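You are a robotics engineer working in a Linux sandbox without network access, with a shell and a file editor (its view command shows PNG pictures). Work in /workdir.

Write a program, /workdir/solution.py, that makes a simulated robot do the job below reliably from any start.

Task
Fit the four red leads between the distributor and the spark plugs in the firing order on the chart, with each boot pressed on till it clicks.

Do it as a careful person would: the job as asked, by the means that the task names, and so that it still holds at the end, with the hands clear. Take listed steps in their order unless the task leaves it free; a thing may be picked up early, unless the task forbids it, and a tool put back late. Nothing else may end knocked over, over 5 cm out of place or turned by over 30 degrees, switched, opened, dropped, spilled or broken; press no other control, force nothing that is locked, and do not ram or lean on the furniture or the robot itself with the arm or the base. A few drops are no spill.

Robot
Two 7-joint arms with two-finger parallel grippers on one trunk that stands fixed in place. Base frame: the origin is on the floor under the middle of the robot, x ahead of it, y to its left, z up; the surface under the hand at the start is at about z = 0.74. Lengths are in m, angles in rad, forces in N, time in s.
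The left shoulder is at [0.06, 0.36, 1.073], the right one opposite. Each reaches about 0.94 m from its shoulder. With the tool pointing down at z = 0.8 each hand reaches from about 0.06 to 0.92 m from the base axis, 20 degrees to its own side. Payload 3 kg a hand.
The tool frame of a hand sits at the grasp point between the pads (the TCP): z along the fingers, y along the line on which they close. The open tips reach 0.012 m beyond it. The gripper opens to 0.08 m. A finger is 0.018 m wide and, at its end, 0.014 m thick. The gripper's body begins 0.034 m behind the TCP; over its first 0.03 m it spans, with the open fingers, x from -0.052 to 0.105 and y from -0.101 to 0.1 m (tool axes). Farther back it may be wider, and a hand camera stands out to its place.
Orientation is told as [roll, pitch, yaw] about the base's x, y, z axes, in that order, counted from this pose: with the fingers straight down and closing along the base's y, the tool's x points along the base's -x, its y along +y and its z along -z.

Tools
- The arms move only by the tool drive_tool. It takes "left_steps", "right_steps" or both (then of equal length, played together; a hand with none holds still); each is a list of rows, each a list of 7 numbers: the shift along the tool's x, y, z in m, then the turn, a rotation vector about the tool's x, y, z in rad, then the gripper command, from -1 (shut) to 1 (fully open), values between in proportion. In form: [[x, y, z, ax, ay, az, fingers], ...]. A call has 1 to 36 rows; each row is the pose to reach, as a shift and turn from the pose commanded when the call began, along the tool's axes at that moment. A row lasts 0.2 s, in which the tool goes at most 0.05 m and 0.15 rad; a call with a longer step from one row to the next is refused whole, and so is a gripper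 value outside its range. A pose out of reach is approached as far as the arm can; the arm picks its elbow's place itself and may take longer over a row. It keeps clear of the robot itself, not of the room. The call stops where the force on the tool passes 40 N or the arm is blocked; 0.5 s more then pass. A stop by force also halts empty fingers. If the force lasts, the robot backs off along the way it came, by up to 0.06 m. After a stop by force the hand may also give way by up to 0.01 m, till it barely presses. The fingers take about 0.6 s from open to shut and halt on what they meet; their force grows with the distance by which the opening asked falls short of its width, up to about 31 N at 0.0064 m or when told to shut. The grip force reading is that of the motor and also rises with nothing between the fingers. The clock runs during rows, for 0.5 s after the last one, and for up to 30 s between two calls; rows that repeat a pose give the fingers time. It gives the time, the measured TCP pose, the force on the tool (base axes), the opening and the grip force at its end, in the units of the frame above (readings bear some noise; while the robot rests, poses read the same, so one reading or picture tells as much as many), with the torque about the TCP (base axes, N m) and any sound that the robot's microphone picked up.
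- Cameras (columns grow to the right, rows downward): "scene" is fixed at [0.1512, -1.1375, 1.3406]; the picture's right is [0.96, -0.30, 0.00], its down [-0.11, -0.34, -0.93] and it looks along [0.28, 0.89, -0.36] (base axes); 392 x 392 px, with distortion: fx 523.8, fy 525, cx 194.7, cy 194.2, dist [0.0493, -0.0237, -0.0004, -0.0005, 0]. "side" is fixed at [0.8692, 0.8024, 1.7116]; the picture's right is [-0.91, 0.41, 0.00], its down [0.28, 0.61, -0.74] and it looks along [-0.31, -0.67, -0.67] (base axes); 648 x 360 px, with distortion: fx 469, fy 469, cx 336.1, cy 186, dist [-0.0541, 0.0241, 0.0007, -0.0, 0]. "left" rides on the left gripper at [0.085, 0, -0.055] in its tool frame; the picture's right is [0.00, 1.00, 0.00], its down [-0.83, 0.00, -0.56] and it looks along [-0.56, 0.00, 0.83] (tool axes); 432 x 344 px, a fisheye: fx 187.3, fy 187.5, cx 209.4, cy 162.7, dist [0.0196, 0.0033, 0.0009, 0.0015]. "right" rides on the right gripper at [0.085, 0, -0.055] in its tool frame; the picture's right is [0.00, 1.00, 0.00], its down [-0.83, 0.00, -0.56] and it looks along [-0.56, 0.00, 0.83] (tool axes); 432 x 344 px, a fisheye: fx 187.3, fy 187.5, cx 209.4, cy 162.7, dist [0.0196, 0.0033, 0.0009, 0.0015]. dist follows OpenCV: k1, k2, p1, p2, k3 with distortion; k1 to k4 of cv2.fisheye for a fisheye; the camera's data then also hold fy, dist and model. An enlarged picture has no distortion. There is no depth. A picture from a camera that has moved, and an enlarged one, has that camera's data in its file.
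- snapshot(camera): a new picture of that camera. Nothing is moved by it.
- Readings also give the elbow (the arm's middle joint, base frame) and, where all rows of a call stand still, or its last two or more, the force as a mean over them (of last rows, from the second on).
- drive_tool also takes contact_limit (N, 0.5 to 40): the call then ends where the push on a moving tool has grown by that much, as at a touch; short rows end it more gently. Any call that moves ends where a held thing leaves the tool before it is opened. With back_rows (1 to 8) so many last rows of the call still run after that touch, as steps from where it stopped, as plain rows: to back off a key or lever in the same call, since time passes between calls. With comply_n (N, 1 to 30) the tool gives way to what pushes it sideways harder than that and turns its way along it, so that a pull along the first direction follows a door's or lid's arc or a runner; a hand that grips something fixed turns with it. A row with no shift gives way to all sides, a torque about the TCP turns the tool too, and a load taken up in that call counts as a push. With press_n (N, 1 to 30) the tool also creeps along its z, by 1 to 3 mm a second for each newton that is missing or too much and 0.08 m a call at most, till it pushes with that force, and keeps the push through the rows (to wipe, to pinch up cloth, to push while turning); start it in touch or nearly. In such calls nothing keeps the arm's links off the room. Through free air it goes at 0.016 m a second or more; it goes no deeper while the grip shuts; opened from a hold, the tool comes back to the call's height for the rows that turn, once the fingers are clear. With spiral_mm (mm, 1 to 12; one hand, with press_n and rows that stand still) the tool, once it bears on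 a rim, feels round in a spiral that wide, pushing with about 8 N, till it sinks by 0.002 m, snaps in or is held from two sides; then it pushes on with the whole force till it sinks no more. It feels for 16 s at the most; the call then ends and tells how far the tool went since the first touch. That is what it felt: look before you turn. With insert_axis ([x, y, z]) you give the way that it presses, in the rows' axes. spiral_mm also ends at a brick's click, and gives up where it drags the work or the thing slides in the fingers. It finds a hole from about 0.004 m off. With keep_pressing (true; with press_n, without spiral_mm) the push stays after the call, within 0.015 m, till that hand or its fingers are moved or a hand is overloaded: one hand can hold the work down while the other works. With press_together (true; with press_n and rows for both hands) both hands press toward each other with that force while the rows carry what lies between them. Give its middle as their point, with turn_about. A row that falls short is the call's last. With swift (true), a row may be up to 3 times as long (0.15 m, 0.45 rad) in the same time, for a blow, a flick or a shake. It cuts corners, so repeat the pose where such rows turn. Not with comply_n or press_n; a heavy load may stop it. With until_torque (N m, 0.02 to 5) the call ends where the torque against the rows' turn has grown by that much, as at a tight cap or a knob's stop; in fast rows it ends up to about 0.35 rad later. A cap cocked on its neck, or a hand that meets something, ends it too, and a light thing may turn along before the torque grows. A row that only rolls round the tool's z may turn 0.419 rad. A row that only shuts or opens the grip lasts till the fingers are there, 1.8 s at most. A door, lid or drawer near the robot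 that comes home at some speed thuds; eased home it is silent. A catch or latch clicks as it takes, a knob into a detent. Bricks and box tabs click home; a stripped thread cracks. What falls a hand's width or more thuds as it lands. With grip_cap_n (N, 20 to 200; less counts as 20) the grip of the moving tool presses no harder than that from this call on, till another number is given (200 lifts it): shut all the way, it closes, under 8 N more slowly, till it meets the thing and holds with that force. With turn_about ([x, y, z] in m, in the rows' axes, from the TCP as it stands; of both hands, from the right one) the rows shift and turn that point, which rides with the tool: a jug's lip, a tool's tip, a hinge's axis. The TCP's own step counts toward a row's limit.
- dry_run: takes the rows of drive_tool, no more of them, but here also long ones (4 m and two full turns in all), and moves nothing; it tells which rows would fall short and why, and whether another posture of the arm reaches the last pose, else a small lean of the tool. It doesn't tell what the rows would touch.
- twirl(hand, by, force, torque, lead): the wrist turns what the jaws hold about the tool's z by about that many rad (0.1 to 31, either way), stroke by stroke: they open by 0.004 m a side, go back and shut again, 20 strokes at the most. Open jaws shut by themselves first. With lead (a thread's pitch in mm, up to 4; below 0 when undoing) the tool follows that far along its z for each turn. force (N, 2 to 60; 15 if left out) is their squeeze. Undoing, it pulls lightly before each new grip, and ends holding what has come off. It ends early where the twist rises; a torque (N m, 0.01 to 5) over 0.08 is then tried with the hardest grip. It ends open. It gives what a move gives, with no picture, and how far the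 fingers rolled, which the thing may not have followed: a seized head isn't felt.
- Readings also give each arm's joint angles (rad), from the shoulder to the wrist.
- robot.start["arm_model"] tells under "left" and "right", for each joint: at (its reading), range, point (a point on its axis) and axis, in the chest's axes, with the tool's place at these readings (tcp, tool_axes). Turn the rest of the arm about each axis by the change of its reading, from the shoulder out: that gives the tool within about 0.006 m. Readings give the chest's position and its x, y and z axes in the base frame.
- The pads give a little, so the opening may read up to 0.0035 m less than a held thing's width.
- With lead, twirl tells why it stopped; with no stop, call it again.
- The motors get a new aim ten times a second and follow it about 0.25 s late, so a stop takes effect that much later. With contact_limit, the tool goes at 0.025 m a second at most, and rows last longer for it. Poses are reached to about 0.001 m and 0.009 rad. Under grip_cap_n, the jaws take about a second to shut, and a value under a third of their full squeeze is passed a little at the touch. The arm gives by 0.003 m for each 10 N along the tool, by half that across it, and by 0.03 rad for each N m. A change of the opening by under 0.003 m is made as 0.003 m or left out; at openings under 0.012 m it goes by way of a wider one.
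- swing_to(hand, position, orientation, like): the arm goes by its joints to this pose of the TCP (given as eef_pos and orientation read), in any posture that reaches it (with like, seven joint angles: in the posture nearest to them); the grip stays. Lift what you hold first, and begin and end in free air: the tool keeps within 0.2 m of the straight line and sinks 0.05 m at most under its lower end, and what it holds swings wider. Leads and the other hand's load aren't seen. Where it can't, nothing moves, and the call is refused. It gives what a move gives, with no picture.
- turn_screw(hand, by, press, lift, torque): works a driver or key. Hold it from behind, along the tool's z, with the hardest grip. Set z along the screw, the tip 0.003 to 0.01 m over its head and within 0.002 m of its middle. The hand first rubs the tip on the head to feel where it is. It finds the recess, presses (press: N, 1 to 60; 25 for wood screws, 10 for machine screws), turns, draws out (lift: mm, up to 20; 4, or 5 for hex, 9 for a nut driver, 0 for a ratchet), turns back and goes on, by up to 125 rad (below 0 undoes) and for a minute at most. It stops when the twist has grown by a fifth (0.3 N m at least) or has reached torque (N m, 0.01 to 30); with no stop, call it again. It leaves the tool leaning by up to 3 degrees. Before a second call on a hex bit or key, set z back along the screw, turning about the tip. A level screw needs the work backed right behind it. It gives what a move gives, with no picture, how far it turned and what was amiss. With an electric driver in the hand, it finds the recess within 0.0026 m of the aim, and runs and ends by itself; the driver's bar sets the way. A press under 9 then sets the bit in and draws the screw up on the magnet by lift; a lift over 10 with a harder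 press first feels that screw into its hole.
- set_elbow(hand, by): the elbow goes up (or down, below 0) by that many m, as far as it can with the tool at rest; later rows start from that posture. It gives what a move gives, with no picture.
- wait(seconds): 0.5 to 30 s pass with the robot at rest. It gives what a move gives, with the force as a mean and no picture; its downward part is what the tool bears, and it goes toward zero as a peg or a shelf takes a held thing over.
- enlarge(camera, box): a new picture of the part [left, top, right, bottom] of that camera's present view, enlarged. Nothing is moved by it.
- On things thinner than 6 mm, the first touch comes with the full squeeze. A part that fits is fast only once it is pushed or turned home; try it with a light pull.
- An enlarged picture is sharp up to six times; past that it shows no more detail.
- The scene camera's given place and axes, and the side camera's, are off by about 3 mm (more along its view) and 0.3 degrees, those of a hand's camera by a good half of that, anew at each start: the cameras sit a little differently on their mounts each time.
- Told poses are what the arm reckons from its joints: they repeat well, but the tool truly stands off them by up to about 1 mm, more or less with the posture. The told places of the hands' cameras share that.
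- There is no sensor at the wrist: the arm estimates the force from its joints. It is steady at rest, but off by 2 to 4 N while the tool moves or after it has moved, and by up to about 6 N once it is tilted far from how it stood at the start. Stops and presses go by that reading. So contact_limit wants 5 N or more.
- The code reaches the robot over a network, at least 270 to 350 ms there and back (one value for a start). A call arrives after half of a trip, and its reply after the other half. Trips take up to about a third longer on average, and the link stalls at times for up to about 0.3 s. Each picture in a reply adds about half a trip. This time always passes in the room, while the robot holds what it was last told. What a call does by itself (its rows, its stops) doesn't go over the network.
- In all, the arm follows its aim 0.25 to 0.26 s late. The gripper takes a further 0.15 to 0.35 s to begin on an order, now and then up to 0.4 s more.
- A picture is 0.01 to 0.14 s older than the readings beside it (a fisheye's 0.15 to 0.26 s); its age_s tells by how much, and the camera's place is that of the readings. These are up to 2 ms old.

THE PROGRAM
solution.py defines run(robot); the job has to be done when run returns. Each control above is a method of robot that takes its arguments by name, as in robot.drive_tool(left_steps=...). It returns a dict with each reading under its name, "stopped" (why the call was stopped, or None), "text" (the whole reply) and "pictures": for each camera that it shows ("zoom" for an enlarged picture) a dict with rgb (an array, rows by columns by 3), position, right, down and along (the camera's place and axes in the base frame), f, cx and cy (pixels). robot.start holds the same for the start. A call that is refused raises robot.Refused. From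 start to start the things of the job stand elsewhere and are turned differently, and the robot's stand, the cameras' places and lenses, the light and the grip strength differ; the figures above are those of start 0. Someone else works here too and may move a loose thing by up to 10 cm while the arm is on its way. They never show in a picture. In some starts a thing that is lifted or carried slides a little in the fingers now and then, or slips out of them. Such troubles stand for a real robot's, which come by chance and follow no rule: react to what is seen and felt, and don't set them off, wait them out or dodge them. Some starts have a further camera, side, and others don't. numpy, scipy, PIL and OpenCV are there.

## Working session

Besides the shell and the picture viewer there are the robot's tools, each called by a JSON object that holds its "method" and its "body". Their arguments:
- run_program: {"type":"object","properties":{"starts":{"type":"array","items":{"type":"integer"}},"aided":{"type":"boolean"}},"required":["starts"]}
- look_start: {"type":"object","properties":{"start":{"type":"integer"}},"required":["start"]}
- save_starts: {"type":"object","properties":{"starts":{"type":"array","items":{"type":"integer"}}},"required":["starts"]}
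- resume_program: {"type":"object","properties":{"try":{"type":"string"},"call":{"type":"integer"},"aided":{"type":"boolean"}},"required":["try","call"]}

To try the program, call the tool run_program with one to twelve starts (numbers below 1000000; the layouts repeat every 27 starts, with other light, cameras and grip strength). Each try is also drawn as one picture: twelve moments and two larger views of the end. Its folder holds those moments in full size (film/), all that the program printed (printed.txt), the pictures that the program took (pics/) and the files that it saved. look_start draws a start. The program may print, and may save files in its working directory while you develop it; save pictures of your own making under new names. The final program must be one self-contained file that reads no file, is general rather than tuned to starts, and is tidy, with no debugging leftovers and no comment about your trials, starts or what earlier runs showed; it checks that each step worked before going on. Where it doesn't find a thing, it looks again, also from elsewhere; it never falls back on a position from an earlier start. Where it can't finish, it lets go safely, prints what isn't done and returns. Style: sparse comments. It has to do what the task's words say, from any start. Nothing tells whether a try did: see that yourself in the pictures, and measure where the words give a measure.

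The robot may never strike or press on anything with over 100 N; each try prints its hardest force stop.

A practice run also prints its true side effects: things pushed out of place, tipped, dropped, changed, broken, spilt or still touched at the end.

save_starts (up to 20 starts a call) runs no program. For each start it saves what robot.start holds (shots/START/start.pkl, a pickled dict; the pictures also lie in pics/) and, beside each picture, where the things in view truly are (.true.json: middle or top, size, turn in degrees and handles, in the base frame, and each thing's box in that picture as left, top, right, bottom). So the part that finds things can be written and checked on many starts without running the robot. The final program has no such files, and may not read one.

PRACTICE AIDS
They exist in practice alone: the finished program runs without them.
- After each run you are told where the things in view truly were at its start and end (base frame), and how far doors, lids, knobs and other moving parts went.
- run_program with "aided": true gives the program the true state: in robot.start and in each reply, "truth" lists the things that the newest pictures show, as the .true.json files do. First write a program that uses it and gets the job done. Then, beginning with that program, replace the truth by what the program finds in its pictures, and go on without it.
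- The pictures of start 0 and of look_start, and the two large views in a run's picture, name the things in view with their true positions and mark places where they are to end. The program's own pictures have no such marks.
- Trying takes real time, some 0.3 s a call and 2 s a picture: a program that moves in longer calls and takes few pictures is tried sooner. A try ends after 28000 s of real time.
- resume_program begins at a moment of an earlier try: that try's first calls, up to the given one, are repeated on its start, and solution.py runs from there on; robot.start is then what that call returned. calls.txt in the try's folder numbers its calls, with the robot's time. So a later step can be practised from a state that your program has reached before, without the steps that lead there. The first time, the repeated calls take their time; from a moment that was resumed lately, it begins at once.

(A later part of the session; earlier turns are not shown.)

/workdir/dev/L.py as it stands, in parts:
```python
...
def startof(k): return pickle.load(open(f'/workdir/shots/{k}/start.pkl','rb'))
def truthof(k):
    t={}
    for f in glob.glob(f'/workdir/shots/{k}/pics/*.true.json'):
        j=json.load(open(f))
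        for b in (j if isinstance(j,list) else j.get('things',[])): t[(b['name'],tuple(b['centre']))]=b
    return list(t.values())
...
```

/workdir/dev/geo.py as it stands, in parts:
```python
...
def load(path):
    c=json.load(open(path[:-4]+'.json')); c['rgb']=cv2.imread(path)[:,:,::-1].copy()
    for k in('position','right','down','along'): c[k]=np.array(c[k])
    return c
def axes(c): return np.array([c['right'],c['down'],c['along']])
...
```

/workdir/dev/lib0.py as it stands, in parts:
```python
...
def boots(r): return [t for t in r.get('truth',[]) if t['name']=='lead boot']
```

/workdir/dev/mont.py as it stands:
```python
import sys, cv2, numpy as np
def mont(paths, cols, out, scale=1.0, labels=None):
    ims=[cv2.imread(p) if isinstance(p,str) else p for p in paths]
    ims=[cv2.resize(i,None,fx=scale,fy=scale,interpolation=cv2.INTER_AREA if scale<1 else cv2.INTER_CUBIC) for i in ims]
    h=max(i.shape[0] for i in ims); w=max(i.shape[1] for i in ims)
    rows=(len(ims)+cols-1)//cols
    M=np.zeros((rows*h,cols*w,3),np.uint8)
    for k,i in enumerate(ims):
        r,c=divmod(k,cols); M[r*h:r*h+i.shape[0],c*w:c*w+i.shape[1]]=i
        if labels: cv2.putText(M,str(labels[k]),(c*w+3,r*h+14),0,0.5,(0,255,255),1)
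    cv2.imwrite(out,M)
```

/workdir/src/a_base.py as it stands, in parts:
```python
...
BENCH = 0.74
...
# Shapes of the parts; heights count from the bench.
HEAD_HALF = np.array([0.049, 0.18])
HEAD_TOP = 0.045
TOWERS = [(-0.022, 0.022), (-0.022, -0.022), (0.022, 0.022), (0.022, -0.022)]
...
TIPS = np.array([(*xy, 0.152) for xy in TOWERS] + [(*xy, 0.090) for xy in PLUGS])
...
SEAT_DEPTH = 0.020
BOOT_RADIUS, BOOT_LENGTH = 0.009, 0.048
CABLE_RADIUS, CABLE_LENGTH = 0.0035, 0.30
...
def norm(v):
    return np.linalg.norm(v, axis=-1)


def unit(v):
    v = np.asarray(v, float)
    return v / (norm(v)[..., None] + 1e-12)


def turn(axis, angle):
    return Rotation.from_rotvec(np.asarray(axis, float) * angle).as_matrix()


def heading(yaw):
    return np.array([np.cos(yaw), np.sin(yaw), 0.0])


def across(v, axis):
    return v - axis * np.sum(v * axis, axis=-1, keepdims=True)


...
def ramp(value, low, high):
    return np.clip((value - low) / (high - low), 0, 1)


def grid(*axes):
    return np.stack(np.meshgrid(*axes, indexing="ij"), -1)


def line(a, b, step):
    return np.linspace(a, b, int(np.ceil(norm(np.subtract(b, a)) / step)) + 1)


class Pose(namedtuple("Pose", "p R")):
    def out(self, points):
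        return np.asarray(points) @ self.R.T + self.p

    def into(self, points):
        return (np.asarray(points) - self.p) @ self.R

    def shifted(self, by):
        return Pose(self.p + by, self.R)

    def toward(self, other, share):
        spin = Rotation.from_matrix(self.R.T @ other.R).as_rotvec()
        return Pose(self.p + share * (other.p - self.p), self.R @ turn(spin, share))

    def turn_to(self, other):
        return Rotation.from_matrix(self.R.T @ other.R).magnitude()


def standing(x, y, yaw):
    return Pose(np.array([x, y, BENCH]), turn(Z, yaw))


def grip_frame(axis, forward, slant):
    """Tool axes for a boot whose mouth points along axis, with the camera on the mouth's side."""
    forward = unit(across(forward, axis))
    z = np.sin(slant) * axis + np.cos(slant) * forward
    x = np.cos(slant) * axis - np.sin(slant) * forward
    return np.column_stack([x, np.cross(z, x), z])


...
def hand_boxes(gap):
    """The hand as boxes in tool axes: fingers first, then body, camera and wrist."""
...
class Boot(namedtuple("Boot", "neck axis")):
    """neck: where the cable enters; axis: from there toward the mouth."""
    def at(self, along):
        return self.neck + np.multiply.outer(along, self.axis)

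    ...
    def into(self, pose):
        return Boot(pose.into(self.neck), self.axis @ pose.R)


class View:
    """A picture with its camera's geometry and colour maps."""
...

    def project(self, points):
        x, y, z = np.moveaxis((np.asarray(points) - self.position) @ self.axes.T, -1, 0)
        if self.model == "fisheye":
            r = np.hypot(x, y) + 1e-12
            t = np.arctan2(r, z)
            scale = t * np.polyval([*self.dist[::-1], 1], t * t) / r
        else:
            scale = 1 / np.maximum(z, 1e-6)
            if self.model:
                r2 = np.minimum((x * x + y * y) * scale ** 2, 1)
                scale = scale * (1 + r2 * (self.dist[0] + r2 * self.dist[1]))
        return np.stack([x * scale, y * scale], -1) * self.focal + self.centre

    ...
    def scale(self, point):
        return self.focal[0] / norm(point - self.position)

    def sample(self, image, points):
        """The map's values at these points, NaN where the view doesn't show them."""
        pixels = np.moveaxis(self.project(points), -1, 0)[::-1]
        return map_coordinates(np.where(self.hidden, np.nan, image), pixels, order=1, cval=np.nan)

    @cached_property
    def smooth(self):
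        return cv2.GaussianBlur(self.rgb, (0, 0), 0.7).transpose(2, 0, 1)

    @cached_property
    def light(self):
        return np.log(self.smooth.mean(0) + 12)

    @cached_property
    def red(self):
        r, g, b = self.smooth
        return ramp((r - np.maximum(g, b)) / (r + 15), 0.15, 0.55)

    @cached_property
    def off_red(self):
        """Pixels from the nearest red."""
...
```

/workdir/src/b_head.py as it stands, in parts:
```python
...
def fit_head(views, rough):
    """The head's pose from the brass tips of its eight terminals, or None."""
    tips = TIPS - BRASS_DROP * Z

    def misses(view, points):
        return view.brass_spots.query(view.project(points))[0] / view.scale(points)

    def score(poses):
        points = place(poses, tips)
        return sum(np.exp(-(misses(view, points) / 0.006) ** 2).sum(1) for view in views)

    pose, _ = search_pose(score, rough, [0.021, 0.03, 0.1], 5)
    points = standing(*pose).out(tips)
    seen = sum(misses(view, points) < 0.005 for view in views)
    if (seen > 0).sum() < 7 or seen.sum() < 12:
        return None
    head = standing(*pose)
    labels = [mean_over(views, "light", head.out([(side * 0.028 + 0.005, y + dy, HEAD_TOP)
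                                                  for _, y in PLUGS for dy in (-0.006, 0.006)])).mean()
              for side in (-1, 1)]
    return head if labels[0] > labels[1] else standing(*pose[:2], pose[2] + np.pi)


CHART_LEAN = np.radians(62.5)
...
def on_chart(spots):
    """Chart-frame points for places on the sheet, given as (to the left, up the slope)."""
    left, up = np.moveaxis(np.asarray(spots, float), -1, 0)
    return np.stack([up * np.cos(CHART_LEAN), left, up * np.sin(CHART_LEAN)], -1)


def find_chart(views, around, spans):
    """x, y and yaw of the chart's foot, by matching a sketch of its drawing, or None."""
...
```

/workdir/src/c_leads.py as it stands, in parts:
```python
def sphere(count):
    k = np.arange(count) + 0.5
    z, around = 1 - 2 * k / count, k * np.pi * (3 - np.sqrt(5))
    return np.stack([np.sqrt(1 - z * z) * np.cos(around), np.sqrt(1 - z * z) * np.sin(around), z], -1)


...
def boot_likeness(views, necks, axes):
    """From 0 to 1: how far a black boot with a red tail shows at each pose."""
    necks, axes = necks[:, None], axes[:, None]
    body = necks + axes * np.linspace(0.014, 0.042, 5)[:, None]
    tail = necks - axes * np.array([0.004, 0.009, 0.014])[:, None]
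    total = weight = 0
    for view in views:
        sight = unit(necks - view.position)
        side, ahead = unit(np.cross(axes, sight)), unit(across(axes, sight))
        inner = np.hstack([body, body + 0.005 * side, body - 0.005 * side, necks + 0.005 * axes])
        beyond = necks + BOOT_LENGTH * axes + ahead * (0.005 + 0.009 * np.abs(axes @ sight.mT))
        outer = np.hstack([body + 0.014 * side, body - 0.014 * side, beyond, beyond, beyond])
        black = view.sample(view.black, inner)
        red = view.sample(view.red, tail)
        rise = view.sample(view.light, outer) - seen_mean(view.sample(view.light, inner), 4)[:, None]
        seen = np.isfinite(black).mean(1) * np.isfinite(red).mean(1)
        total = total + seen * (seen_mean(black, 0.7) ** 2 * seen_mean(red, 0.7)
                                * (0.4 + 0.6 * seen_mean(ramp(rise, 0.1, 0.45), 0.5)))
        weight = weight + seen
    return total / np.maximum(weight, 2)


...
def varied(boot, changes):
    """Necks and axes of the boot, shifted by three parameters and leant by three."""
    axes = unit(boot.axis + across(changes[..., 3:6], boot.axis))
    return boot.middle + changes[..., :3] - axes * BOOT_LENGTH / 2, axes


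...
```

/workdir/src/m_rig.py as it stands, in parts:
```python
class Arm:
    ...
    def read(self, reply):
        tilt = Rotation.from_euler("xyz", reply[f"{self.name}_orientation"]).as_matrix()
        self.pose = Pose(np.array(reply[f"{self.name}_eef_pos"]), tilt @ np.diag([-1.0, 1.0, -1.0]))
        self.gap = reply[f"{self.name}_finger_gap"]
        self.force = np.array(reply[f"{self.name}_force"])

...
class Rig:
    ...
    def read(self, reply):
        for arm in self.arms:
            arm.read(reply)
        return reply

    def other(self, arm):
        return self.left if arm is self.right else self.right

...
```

View /workdir/dev/m1.png

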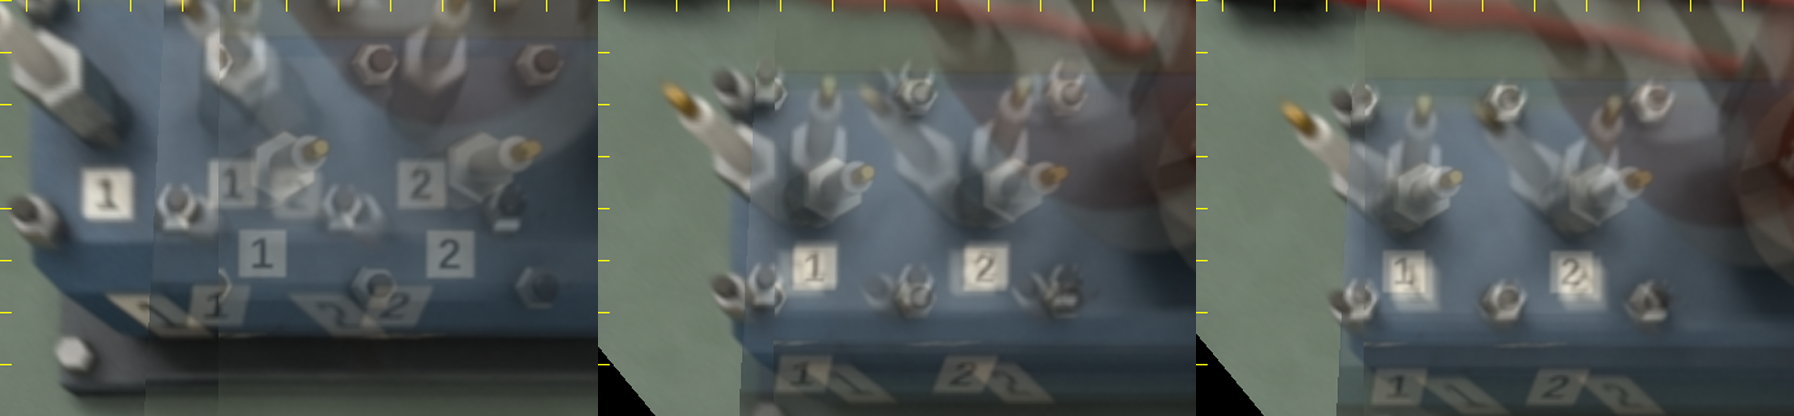

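```bash
cd /workdir; python3 - <<'E'
s=open('src/a_base.py').read()
s=s.replace("HEAD_HALF = np.array([0.049, 0.18])\nHEAD_TOP = 0.045","HEAD_HALF = np.array([0.05, 0.18])\nHEAD_TOP = 0.048")
s=s.replace("return ramp((r - np.maximum(g, b)) / (r + 15), 0.15, 0.55)","return ramp((r - np.maximum(g, b)) / (r + 15), 0.15, 0.45)")
s=s.replace('''    def project(self, points):''','''    def seen_from(self, pose):
        """The same view, placed in that pose's axes."""
        view = copy(self)
        view.position, view.axes = pose.into(self.position), self.axes @ pose.R
        return view

    def project(self, points):''')
s=s.replace('''    @cached_property
    def light(self):
        return np.log(self.smooth.mean(0) + 12)
''','''    @cached_property
    def grey(self):
        return self.smooth.mean(0)

    @cached_property
    def light(self):
        return np.log(self.grey + 12)
''')
open('src/a_base.py','w').write(s)
s=open('src/b_head.py').read()
s=s.replace("(side * 0.028 + 0.005, y + dy, HEAD_TOP)","(side * 0.026, y + dy, HEAD_TOP)")
open('src/b_head.py','w').write(s)
s=open('src/c_leads.py').read()
s=s.replace('''        red = view.sample(view.red, tail)
''','''        red = view.sample(view.red, tail)
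        red = red * (1 - np.nan_to_num(np.minimum(*(view.sample(view.red, tail + shift * side)
                                                    for shift in (-0.008, 0.008)))))
''')
s+='''def outline_points(eye, neck, axis, swell):
    """Points on a boot's outline as seen from eye, with their outward directions."""
    along = np.array([0.003, 0.006, 0.009, *np.linspace(0.014, 0.0455, 12)])
    radius = np.where(along < 0.012, 0.0043 + 0.29 * along, BOOT_RADIUS + swell)[:, None]
    centres, mouth = neck + np.outer(along, axis), neck + BOOT_LENGTH * axis
    side = unit(np.cross(axis, mouth - eye))
    near = unit(across(eye - mouth, axis))
    sight = unit(mouth - eye)
    tip = -sight @ axis
    arc = np.linspace(-0.9, 0.9, 9)[:, None]
    rim = mouth + 0.0084 * (np.sin(arc) * side - np.sign(tip) * np.cos(arc) * near)
    ahead = unit(across(axis, sight))
    arc_out = unit(np.cos(arc) * ahead + abs(tip) * np.sin(arc) * side)
    arc = np.linspace(-0.6, 0.6, 5)[:, None]
    joint = neck + 0.0039 * (np.sin(arc) * side + np.cos(arc) * near)
    back = -unit(across(axis, unit(neck - eye)))
    points = np.vstack([centres + radius * side, centres - radius * side, rim, joint])
    outward = np.vstack([np.tile(side, (len(along), 1)), np.tile(-side, (len(along), 1)),
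                         arc_out, np.tile(back, (len(joint), 1))])
    return points, outward, np.arange(len(points)) >= len(points) - len(joint)


def fit_boot(views, boot, spread, reaches=(0.004, 0.002, 0.001, 0.0007)):
    """The boot's pose drawn onto its edges in the pictures, and the share of edges found."""
    spread = np.array([*spread, 0.0002])
    change = np.zeros(7)

    def outlines(change):
        neck, axis = varied(boot, change)
        return [outline_points(view.position, neck, axis, change[6]) for view in views]

    for reach in reaches:
        edges = []
        for view, (points, outward, joint) in zip(views, outlines(change)):
            pixel = 1 / view.scale(boot.middle)
            span = max(reach, 2 * pixel)
            offsets = np.linspace(-span, span, 41)
            probes = points[:, None] + outward[:, None] * offsets[:, None]
            inner, outer = (probes + shift * pixel * outward[:, None] for shift in (-1, 1))
            dark, bright = view.sample(view.grey, inner), view.sample(view.grey, outer)
            rise = (bright - dark) / (dark.min(1, keepdims=True) + 30)
            redder = view.smooth[0] - view.smooth[1]
            rise[joint] = (view.sample(redder, outer[joint]) - view.sample(redder, inner[joint])) / 40
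            seen = np.isfinite(rise).all(1)
            rise = np.nan_to_num(rise)
            best = (np.sqrt(np.maximum(rise, 0)) * np.exp(-0.7 * (offsets / span) ** 2)).argmax(1)
            peak = np.maximum(rise - 0.5 * rise[np.arange(len(rise)), best][:, None], 0)
            peak *= np.abs(offsets - offsets[best][:, None]) < 2 * pixel + span / 20
            found = (peak @ offsets) / (peak.sum(1) + 1e-9)
            trust = ramp(rise[np.arange(len(rise)), best], 0.05, 0.2) * seen
            edges.append((points + outward * found[:, None], outward, trust / max(pixel, 0.0002), seen))

        def misses(scaled):
            rows = [np.sum((points - found) * outward, 1) * weight for (points, _, _), (found, outward, weight, _)
                    in zip(outlines(scaled * spread), edges)]
            return np.concatenate(rows)

        def residuals(scaled):
            miss = misses(scaled)
            return np.append(np.sign(miss) * np.sqrt(np.log1p((miss / 0.7) ** 2)), scaled)

        change = least_squares(residuals, change / spread, diff_step=1e-4, max_nfev=25).x * spread
    weights = np.concatenate([edge[2] for edge in edges])
    hits = (np.abs(misses(change / spread)) < 1.5) & (weights > 0)
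    return Boot(*varied(boot, change)), hits.sum() / max(sum(edge[3].sum() for edge in edges), 12)


def trace_cable(views, boot):
    """The cable's course from this boot on, a point for each centimetre, and how red it is there."""
    bends = sphere(700)
    bends = np.vstack([Z, bends[bends[:, 2] > 0.87]])
    bend_cost = 2.5 * np.arccos(bends[:, 2]) ** 2

    def redness(points):
        near = [np.exp(-(view.sample(view.off_red, points) / view.scale(points) / 0.003) ** 2)
                * (0.7 + 0.3 * view.sample(view.red, points)) for view in views]
        count = np.isfinite(near).sum(0)
        return (np.nansum(near, 0) + 0.15) / (count + 0.5)

    paths, ways, scores = boot.neck[None, None], -boot.axis[None], np.zeros(1)
    for _ in range(round(CABLE_LENGTH / 0.01)):
        first = unit(np.cross(ways, [0.31, 0.17, 0.93]))
        steps = bends @ np.stack([first, np.cross(ways, first), ways], 1)
        ends = paths[:, -1:] + 0.01 * steps
        totals = (scores[:, None] + redness(ends) - bend_cost).ravel()
        order = np.argsort(-totals)[:2000]
        cells = np.round(ends.reshape(-1, 3)[order] / 0.003)
        order = order[np.sort(np.unique(cells, axis=0, return_index=True)[1])][:120]
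        paths = np.hstack([paths[order // len(bends)], ends.reshape(-1, 1, 3)[order]])
        ways, scores = steps.reshape(-1, 3)[order], totals[order]
    return paths[0], redness(paths[0])


'''
open('src/c_leads.py','w').write(s)
E
cat > src/d_site.py <<'E'
def balls(points, radius):
    points = np.reshape(points, (-1, 3))
    return np.column_stack([points, np.full(len(points), radius)])


def boot_balls(boot):
    return np.vstack([balls(boot.at(np.linspace(0.018, 0.042, 5)), BOOT_RADIUS),
                      balls(boot.at(np.array([0.003, 0.009])), 0.006)])


def hand_balls(pose, gap):
    spots = [grid(*(line([a], [b], 0.02)[:, 0] for a, b in zip(*box))).reshape(-1, 3) for box in hand_boxes(gap)]
    return balls(pose.out(np.vstack(spots)), 0.003)


def room(poses, gap, obstacles):
    """The least distance from the hand at these poses to the obstacles, up to 5 cm."""
    boxes = hand_boxes(gap)
    middle, half = boxes.mean(1), (boxes[:, 1] - boxes[:, 0]) / 2
    least = 0.05
    for pose in poses:
        local = pose.into(obstacles[:, :3])
        near = (np.abs(local - [0.03, 0, -0.17]) < [0.12, 0.14, 0.23]).all(1)
        beyond = np.abs(local[near, None] - middle) - half
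        distance = norm(np.maximum(beyond, 0)) + np.minimum(beyond.max(-1), 0)
        least = (distance - obstacles[near, 3:]).min(initial=least)
    return least


def over_bench(pose, gap):
    boxes = hand_boxes(gap)
    return pose.p[2] + (boxes * pose.R[2]).min(1).sum(1).min() - BENCH


def swept(poses, step=0.02):
    steps = [poses[0]]
    for a, b in zip(poses, poses[1:]):
        count = int(np.ceil(max(norm(b.p - a.p) / step, a.turn_to(b) / 0.2, 0.1)))
        steps += [a.toward(b, k / count) for k in range(1, count + 1)]
    return steps


def arch(one, other):
    """The expected course of a cable between two upright boots."""
    t = np.linspace(0, 1, 41)[:, None]
    for rise in np.arange(0.05, 0.3, 0.005):
        points = ((1 - t) ** 3 * one + 3 * t * (1 - t) ** 2 * (one + rise * Z)
                  + 3 * t * t * (1 - t) * (other + rise * Z) + t ** 3 * other)
        if norm(np.diff(points, axis=0)).sum() > CABLE_LENGTH:
            break
    return points


class Site:
    """What is known of the bench: the head, the chart and the leads fitted so far."""

    def __init__(self, head, chart, wiring):
        self.head, self.chart, self.wiring = head, chart, wiring
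        self.tips = head.out(TIPS)
        self.seated = set()
        self.cables = {}

    def seat(self, terminal):
        return Boot(self.tips[terminal] + (BOOT_LENGTH - SEAT_DEPTH) * Z, -Z)

    def spot(self, ahead, left, z):
        return np.array([self.head.p[0] + ahead, self.head.p[1] + left, z])

    @cached_property
    def engine(self):
        hx, hy = HEAD_HALF
        xs, ys = line([-hx], [hx], 0.008)[:, 0], line([-hy], [hy], 0.008)[:, 0]
        ring = np.array([heading(a) for a in np.arange(0, 6.28, 0.2)])
        parts = [balls(grid(xs * 0.88, ys * 0.97, [HEAD_TOP - 0.002]), 0.002),
                 balls(grid([-hx, hx], ys, [0.02, 0.03, 0.04]), 0.001),
                 balls(grid(xs, [-hy, hy], [0.02, 0.03, 0.04]), 0.001),
                 balls(grid([-0.064, 0.064], ys * 1.15, [0.004]), 0.004),
                 balls(grid(xs * 1.28, [-0.206, 0.206], [0.004]), 0.004),
                 balls(grid([-0.038, 0.038], 0.057 * np.arange(-3, 4), [0.051]), 0.007)]
        parts += [balls(ring * radius + z * Z, 0.005) for radius, z in
                  [(0.041, 0.075), (0.041, 0.088), (0.04, 0.101), (0.04, 0.116), (0.025, 0.118)]]
        parts += [balls(tip - np.outer([0.004, 0.012, 0.02], Z), 0.005) for tip in TIPS]
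        parts += [balls(tip - 0.03 * Z, 0.011) for tip in TIPS]
        # The bench farther to the sides is not looked at, so it counts as occupied.
        parts.append(balls(grid(np.arange(-0.3, 0.5, 0.02), [-0.43, 0.43], np.arange(0.01, 0.28, 0.02)), 0.01))
        parts = np.vstack(parts)
        return np.column_stack([self.head.out(parts[:, :3]), parts[:, 3]])

    def hard(self, but=None):
        sheet = on_chart(grid(np.arange(-0.21, 0.211, 0.015), np.arange(0, 0.301, 0.015)))
        prop = grid([0.15, 0.19], [-0.21, 0.21], np.arange(0, 0.2, 0.02))
        parts = [self.engine, balls(self.chart.out(sheet), 0.008), balls(self.chart.out(prop), 0.008)]
        return np.vstack(parts + [boot_balls(self.seat(t)) for t in self.seated if t != but])

    def soft(self):
        return balls(np.vstack([np.zeros((0, 3)), *self.cables.values()]), CABLE_RADIUS)

    def is_open(self, points):
        """Whether a loose boot could be at these points."""
        local = self.head.into(points)
        x, y, z = np.moveaxis(np.abs(local), -1, 0)
        solid = (((x < HEAD_HALF[0]) & (y < HEAD_HALF[1]) & (z < HEAD_TOP))
                 | ((np.hypot(x, y) < 0.05) & (z < 0.155)))
        x, y, z = np.moveaxis(self.chart.into(points), -1, 0)
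        solid |= (np.abs(y) < 0.21) & (z < 0.27) & (x > z / np.tan(CHART_LEAN) - 0.005)
        for terminal in self.seated:
            solid |= norm(points - self.seat(terminal).neck) < 0.015
        return ~solid & (np.abs(local[..., :2]) < [0.35, 0.5]).all(-1) & (local[..., 2] > -0.06)


SLANT = np.radians(37)
HOLD = 0.022
PAD_MIDDLE = 0.002
PICK_GAP = 0.032

Lead = namedtuple("Lead", "boot cable")
Grasp = namedtuple("Grasp", "cost arm pose lead along")


def tightness(distance, wanted):
    return max(0.0, 1 - distance / wanted)


def grasp_on(point, axis, forward, slant):
    R = grip_frame(axis, forward, slant)
    return Pose(point - PAD_MIDDLE * R[:, 2], R)


def pick_options(site, arms, lead, others):
    """Ways to take this lead from above by its boot, or by the cable near it, with their cost."""
    own = cKDTree(np.vstack([lead.cable, lead.boot.at(np.linspace(0, BOOT_LENGTH, 6))]))
    loose = np.vstack([balls(np.zeros((0, 3)), 0)] + [
        part for other in others for part in (boot_balls(other.boot), balls(other.cable, CABLE_RADIUS))])
    loose = loose[own.query(loose[:, :3])[0] > 0.007]
    hard = site.hard()
    hard = hard[norm(hard[:, :2] - lead.boot.neck[:2]) < 0.4]
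    places = [(along, lead.boot.at(along), lead.boot.axis) for along in (HOLD, 0.034)]
    places += [(-0.01 * k, lead.cable[k], unit(lead.cable[k - 2] - lead.cable[k + 2])) for k in (3, 5, 7, 9)
               if abs(lead.cable[k, 2] - BENCH - CABLE_RADIUS) < 0.007]
    options = []
    for along, point, axis in places:
        on_boot = along > 0
        slants = np.radians([37, 18, 0, -20] if on_boot else [0])
        rolls = np.radians([0, -8, 8] if on_boot else [0])
        arm = arms[0] if axis[1] > 0 else arms[1]
        if not on_boot:
            point, axis = np.append(point[:2], BENCH + CABLE_RADIUS), unit(across(axis, Z))
        for slant, roll, skew, high in product(slants, rolls, np.radians([0, -18, 18]), (0, 1)[:1 + on_boot]):
            way = turn(Z, skew) @ axis
            pose = grasp_on(point, way, turn(way, roll) @ -Z, slant)
            lift = max(0.001 - over_bench(pose, PICK_GAP), 0.005 * high)
            pose = pose.shifted(lift * Z)
            if on_boot and lift > 0.0075:
                continue
            firm = room([pose], PICK_GAP, hard)
            if firm < 0:
                continue
            cost = (3 * tightness(firm, 0.014) + 4 * tightness(room([pose], PICK_GAP, loose), 0.005)
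                    + 2 * abs(roll) + abs(skew) + 0.2 * high + 1.5 * abs(axis[2])
                    + 1.5 * max(0.0, abs(axis[0]) - 0.5) + (along > HOLD) * 0.3
                    + (2.5 - 10 * along if not on_boot else 0 if slant == SLANT and along == HOLD
                       else 0.7 + 0.5 * abs(slant)))
            options.append(Grasp(cost, arm, pose, lead, along))
    ranked = []
    for option in sorted(options, key=lambda option: option.cost)[:12]:
        path = swept([option.pose.shifted(0.01 * Z), option.pose.shifted(0.3 * Z)], 0.025)
        if room(path, PICK_GAP, hard) > 0.002:
            ranked.append(option._replace(cost=option.cost + 2 * tightness(room(path, PICK_GAP, site.soft()), 0.01)))
    return ranked


E
cat > dev/t8.py <<'E'
from L import *
heads,charts=pickle.load(open('heads.pkl','rb'))
HX={2:(0.4,0),3:(0.4,0),17:(0.4,0),6:(0.6,0),24:(0.6,0),4:(0.5,-0.05),8:(0.5,-0.05),10:(0.5,0),26:(0.55,0)}
for k in range(27):
    T=truthof(k); H=standing(*HX.get(k,(0.55,-0.05)),0)
    c=[b for b in T if 'chart' in b['name']]
    if c: S=standing(*c[0]['centre'][:2],np.radians(c[0]['yaw']+90)); C=Pose(S.out([-0.0965,0,0]),S.R)
    else:
        s=startof(k); c=find_chart([View(s['pictures'][n]) for n in ('scene','side')],[H.p[0]+0.25,H.p[1],0],[0.15,0.25,0.4])
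        if c is None: print(k,'no chart'); continue
        C=standing(*c)
    site=Site(H,C,None); B=np.array([b['centre'] for b in T if b['name']=='lead boot'])
    leads=[]
    for l in T:
        if l['name']!='red plug lead': continue
        e=np.array(l['corners']); e=e if e.shape[1]==3 else np.c_[e,[0.749,0.749]]
        pair=[]
        for a,b in ((e[0],e[-1]),(e[-1],e[0])):
            m=B[norm(B-a).argmin()]; pair.append(Lead(Boot(m-0.022*unit(m-a),unit(m-a)),np.linspace(a,b,31)-[0,0,0.004]))
        leads.append(pair)
    t=time.time(); out=[]
    for pair in leads:
        o=sorted(sum([pick_options(site,'LR',l,[x for p in leads for x in p]) for l in pair],[]),key=lambda o:o.cost)
        if not o: out.append('NONE'); continue
        g=o[0]; out.append(f"{g.cost:.1f}{g.arm} a{g.along*1000:.0f} s{np.degrees(np.arcsin(g.pose.R[:,2]@g.lead.boot.axis)):.0f} r{room([g.pose],PICK_GAP,site.hard())*1000:.0f}")
    print(k,' | '.join(out),round(time.time()-t,1))
E
cd dev; python3 t8.py
```

```text
0 0.7L a22 s0 r20 | 0.7R a22 s0 r21 | NONE | 4.6L a34 s-2 r8 0.5
1 0.7L a22 s0 r27 | 8.6L a34 s-0 r1 | 1.0L a22 s0 r14 | 0.8R a22 s-0 r30 0.6
2 0.0L a22 s37 r50 | 0.7L a22 s0 r26 | NONE | 0.2R a22 s37 r13 0.5
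3 0.7L a22 s0 r37 | 1.2R a22 s-19 r28 | 0.0L a22 s37 r25 | 3.3L a34 s2 r6 0.5
4 0.3L a22 s35 r18 | 2.9L a22 s-2 r7 | 0.0L a22 s37 r24 | 0.0R a22 s37 r33 0.6
5 0.7L a22 s0 r29 | 4.0L a34 s2 r3 | NONE | NONE 0.5
6 0.0L a22 s37 r20 | 3.4L a22 s-2 r4 | 1.4L a22 s35 r9 | 0.0R a22 s37 r25 0.6
7 NONE | 0.0L a22 s37 r41 | 1.0L a22 s-0 r18 | NONE 0.4
8 0.3R a22 s35 r15 | 2.9L a22 s-0 r5 | 0.7R a22 s0 r25 | NONE 0.6
9 0.8L a22 s35 r12 | 2.6L a22 s-0 r6 | 0.0L a22 s37 r22 | NONE 0.6
10 1.0R a22 s0 r15 | 10.6L a34 s2 r2 | 2.5L a22 s0 r7 | NONE 0.5
11 0.0L a22 s37 r31 | 6.0L a22 s2 r6 | 0.0L a22 s37 r19 | 1.6L a22 s-2 r12 0.6
12 0.9R a22 s-20 r23 | 4.4L a34 s2 r1 | 3.4L a22 s-2 r4 | 1.3L a22 s-0 r13 0.7
13 0.3L a22 s35 r19 | 0.7R a22 s0 r15 | 1.2L a34 s-20 r15 | NONE 0.5
14 0.7L a22 s0 r22 | 0.0R a22 s37 r41 | 0.0L a22 s37 r16 | 0.3R a22 s35 r16 0.5
15 0.0L a22 s37 r33 | 2.9L a22 s0 r5 | 2.6L a34 s17 r9 | 0.0R a22 s37 r34 0.5
16 0.0L a22 s37 r21 | 2.4R a22 s0 r7 | 1.0L a22 s0 r16 | 3.0R a-50 s0 r15 0.5
17 0.3L a22 s35 r23 | 1.2L a22 s-19 r20 | 0.7L a22 s0 r35 | 4.5L a34 s-2 r0 0.5
18 0.7L a22 s0 r20 | NONE | 1.3L a22 s-20 r12 | 3.2L a34 s0 r5 0.6
19 0.7R a22 s0 r15 | 8.9L a22 s-2 r2 | 1.5L a22 s1 r14 | 0.2R a22 s37 r13 0.5
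20 0.0L a22 s37 r32 | 0.9R a22 s-20 r26 | 3.8L a34 s2 r4 | 2.4L a22 s-2 r10 0.5
21 0.3L a22 s35 r18 | 0.8R a22 s-0 r25 | 3.5L a22 s-2 r4 | 1.0L a22 s0 r20 0.5
22 0.3L a22 s35 r18 | NONE | 0.6L a22 s35 r13 | 0.9R a22 s-20 r21 0.5
23 0.1L a22 s37 r28 | 1.2R a22 s-19 r26 | 3.8L a34 s0 r2 | 0.0R a22 s37 r45 0.6
24 0.3L a22 s35 r24 | 2.8L a22 s0 r6 | 0.0L a22 s37 r15 | 0.7L a22 s0 r15 0.6
25 0.9L a22 s-20 r15 | 4.6L a34 s-2 r0 | 0.0L a22 s37 r37 | 3.9R a22 s-0 r0 0.5
26 0.3L a22 s35 r21 | 0.0R a22 s37 r32 | 3.7L a22 s-2 r3 | NONE 0.4
```

```bash
cd /workdir; python3 - <<'E'
s=open('src/d_site.py').read()
a=s.index("    options = []\n    for along, point, axis in places:")
s=s[:a]+'''    options = []
    for along, point, axis in places:
        on_boot = along > 0
        slants = np.radians([37, 18, 0, -12, -24] if on_boot else [0, -15])
        rolls = np.radians([0, -7, 7] if on_boot else [0])
        arm = arms[0] if axis[1] > 0 else arms[1]
        if not on_boot:
            point, axis = np.append(point[:2], BENCH + CABLE_RADIUS), unit(across(axis, Z))
        for slant, roll, skew in product(slants, rolls, np.radians([0, -13, 13, -26, 26, -38, 38])):
            gap = ((0.032 if on_boot else 0.022) + 0.018 * abs(np.sin(skew))) / np.cos(skew)
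            way = turn(Z, skew) @ axis
            pose = grasp_on(point, way, turn(way, roll) @ -Z, slant)
            least = max(0.001 - over_bench(pose, gap), 0)
            for lift in {least, max(least, 0.005 * on_boot)}:
                raised = pose.shifted(lift * Z)
                firm = room([raised], gap, hard) if lift < 0.0085 else -1
                if firm < 0:
                    continue
                cost = (3 * tightness(firm, 0.012) + 4 * tightness(room([raised], gap, loose), 0.004)
                        + 2 * abs(roll) + 3 * skew ** 2 + 40 * lift + 1.5 * abs(axis[2])
                        + 1.5 * max(0.0, abs(axis[0]) - 0.5) + 0.3 * (along > HOLD)
                        + (0 if slant == SLANT and along == HOLD else 0.7 + 0.5 * abs(slant))
                        + (0 if on_boot else 1.5 - 10 * along))
                options.append(Grasp(cost, arm, raised, gap, lead, along))
    ranked = []
    for option in sorted(options, key=lambda option: option.cost)[:12]:
        path = swept([option.pose.shifted(0.01 * Z), option.pose.shifted(0.3 * Z)], 0.025)
        if room(path, option.gap, hard) > 0.002:
            brush = tightness(room(path, option.gap, site.soft()), 0.01)
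            ranked.append(option._replace(cost=option.cost + 2 * brush))
    return ranked


'''
s=s.replace('"cost arm pose lead along"','"cost arm pose gap lead along"').replace("PICK_GAP = 0.032\n","")
open('src/d_site.py','w').write(s)
s=open('dev/t8.py').read()
s=s.replace("r{room([g.pose],PICK_GAP,site.hard())*1000:.0f}","k{np.degrees(np.arcsin(g.pose.R[:,1]@g.lead.boot.axis)):.0f} r{room([g.pose],g.gap,site.hard())*1000:.0f}").replace("'NONE'","'NONE '+str(H.into([l.boot.middle for l in pair])[:,:2].round(2).tolist())+str(H.into(C.p).round(2))")
open('dev/t8.py','w').write(s)
E
cd dev; python3 t8.py
```

```text
0 0.8L a22 s0 k-0 r20 | 0.8R a22 s0 k-0 r21 | NONE [[0.09, 0.13], [0.09, 0.13]][ 0.2  -0.09  0.  ] | 5.1L a22 s-3 k26 r12 1.1
1 0.8L a22 s0 k0 r27 | 12.7L a34 s-13 k-13 r0 | 1.0L a22 s0 k-13 r12 | 0.9R a22 s-0 k0 r30 1.1
2 0.2L a22 s37 k-0 r50 | 0.8L a22 s0 k-0 r26 | 4.5L a22 s-10 k-13 r0 | 0.2R a22 s37 k-0 r13 1.0
3 0.8L a22 s0 k-0 r37 | 1.1R a22 s-12 k-13 r16 | 0.2L a22 s37 k0 r25 | 2.0L a34 s-21 k26 r12 1.0
4 0.4L a22 s36 k-13 r15 | 2.7L a22 s-10 k13 r7 | 0.2L a22 s37 k0 r24 | 0.2R a22 s37 k0 r33 1.1
5 0.8L a22 s0 k0 r29 | 3.7L a22 s-10 k13 r3 | 5.1L a34 s-4 k38 r3 | NONE [[0.15, 0.05], [0.15, 0.05]][ 0.19 -0.04  0.  ] 1.1
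6 0.2L a22 s37 k-0 r20 | 3.3L a34 s-10 k13 r6 | 0.8L a22 s33 k-26 r16 | 0.2R a22 s37 k-0 r25 1.1
7 NONE [[-0.21, 0.17], [-0.02, 0.45]][0.2  0.04 0.  ] | 0.1L a22 s37 k-0 r41 | 0.8L a22 s33 k-26 r19 | 2.3R a34 s-14 k-26 r12 0.8
8 0.4L a22 s36 k-13 r12 | 2.4L a22 s16 k-13 r9 | 0.8R a22 s0 k-0 r25 | NONE [[0.16, 0.13], [0.16, 0.13]][0.21 0.06 0.  ] 1.1
9 0.8L a22 s33 k-26 r18 | 2.6L a22 s-8 k26 r9 | 0.2L a22 s37 k-0 r22 | 4.3L a22 s0 k38 r4 1.2
10 0.8R a22 s33 k26 r14 | 8.9L a34 s-4 k-38 r2 | 2.7L a34 s0 k-13 r6 | 6.5L a22 s4 k38 r3 1.1
11 0.2L a22 s37 k-0 r31 | 6.5L a22 s0 k0 r5 | 0.2L a22 s37 k0 r19 | 1.9L a22 s-2 k13 r10 1.2
12 0.8R a22 s33 k26 r17 | 4.4L a34 s-10 k13 r2 | 2.6L a22 s28 k38 r8 | 1.4L a22 s-0 k26 r19 1.4
13 0.4L a22 s36 k13 r19 | 0.8R a22 s0 k-0 r15 | 1.3L a22 s-12 k-13 r11 | 4.1L a22 s-4 k38 r6 1.2
14 0.8L a22 s0 k0 r22 | 0.2R a22 s37 k-0 r41 | 0.2L a22 s37 k0 r16 | 0.7R a22 s36 k13 r11 1.1
15 0.2L a22 s37 k-0 r33 | 2.2L a34 s-11 k26 r11 | 2.0L a34 s0 k-26 r11 | 0.2R a22 s37 k0 r34 1.1
16 0.2L a22 s37 k0 r21 | 2.4R a22 s-19 k-38 r12 | 0.8L a22 s33 k-26 r15 | 3.0R a-50 s0 k-2 r15 1.0
17 0.4L a22 s36 k-13 r19 | 1.1L a22 s-12 k13 r13 | 0.8L a22 s0 k-0 r35 | 3.5L a22 s-4 k-38 r8 1.1
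18 0.8L a22 s0 k-0 r20 | NONE [[-0.09, 0.05], [-0.09, 0.05]][0.24 0.08 0.  ] | 1.0L a22 s-12 k0 r12 | 2.3L a34 s-12 k0 r9 1.3
19 0.8R a22 s0 k0 r15 | 5.6L a34 s-4 k-38 r1 | 1.4L a22 s37 k-25 r14 | 0.2R a22 s37 k0 r13 1.1
20 0.2L a22 s37 k0 r32 | 0.9R a22 s0 k-13 r27 | 4.2L a34 s-24 k0 r2 | 2.1L a22 s-12 k0 r9 1.2
21 0.4L a22 s36 k13 r19 | 0.9R a22 s-0 k-0 r25 | 3.8L a22 s-2 k13 r2 | 0.9L a22 s0 k13 r13 1.2
22 0.4L a22 s36 k-13 r15 | 5.0L a22 s-8 k26 r0 | 0.8L a22 s0 k-0 r28 | 0.9R a22 s0 k13 r12 1.1
23 0.2L a22 s37 k0 r28 | 0.8R a22 s33 k26 r12 | 3.9L a22 s-12 k0 r2 | 0.2R a22 s37 k-0 r45 1.1
24 0.2L a22 s37 k0 r12 | 2.6L a22 s-12 k0 r7 | 0.2L a22 s37 k0 r15 | 0.8L a22 s0 k0 r15 1.1
25 0.8L a22 s33 k-26 r13 | NONE [[-0.09, 0.13], [-0.09, 0.13]][ 0.21 -0.07  0.  ] | 0.2L a22 s37 k-0 r37 | 2.8R a22 s33 k26 r4 1.1
26 0.4L a22 s36 k13 r16 | 0.2R a22 s37 k0 r32 | 2.3L a22 s14 k-38 r16 | NONE [[0.15, 0.1], [0.15, 0.1]][0.21 0.07 0.  ] 1.0
```

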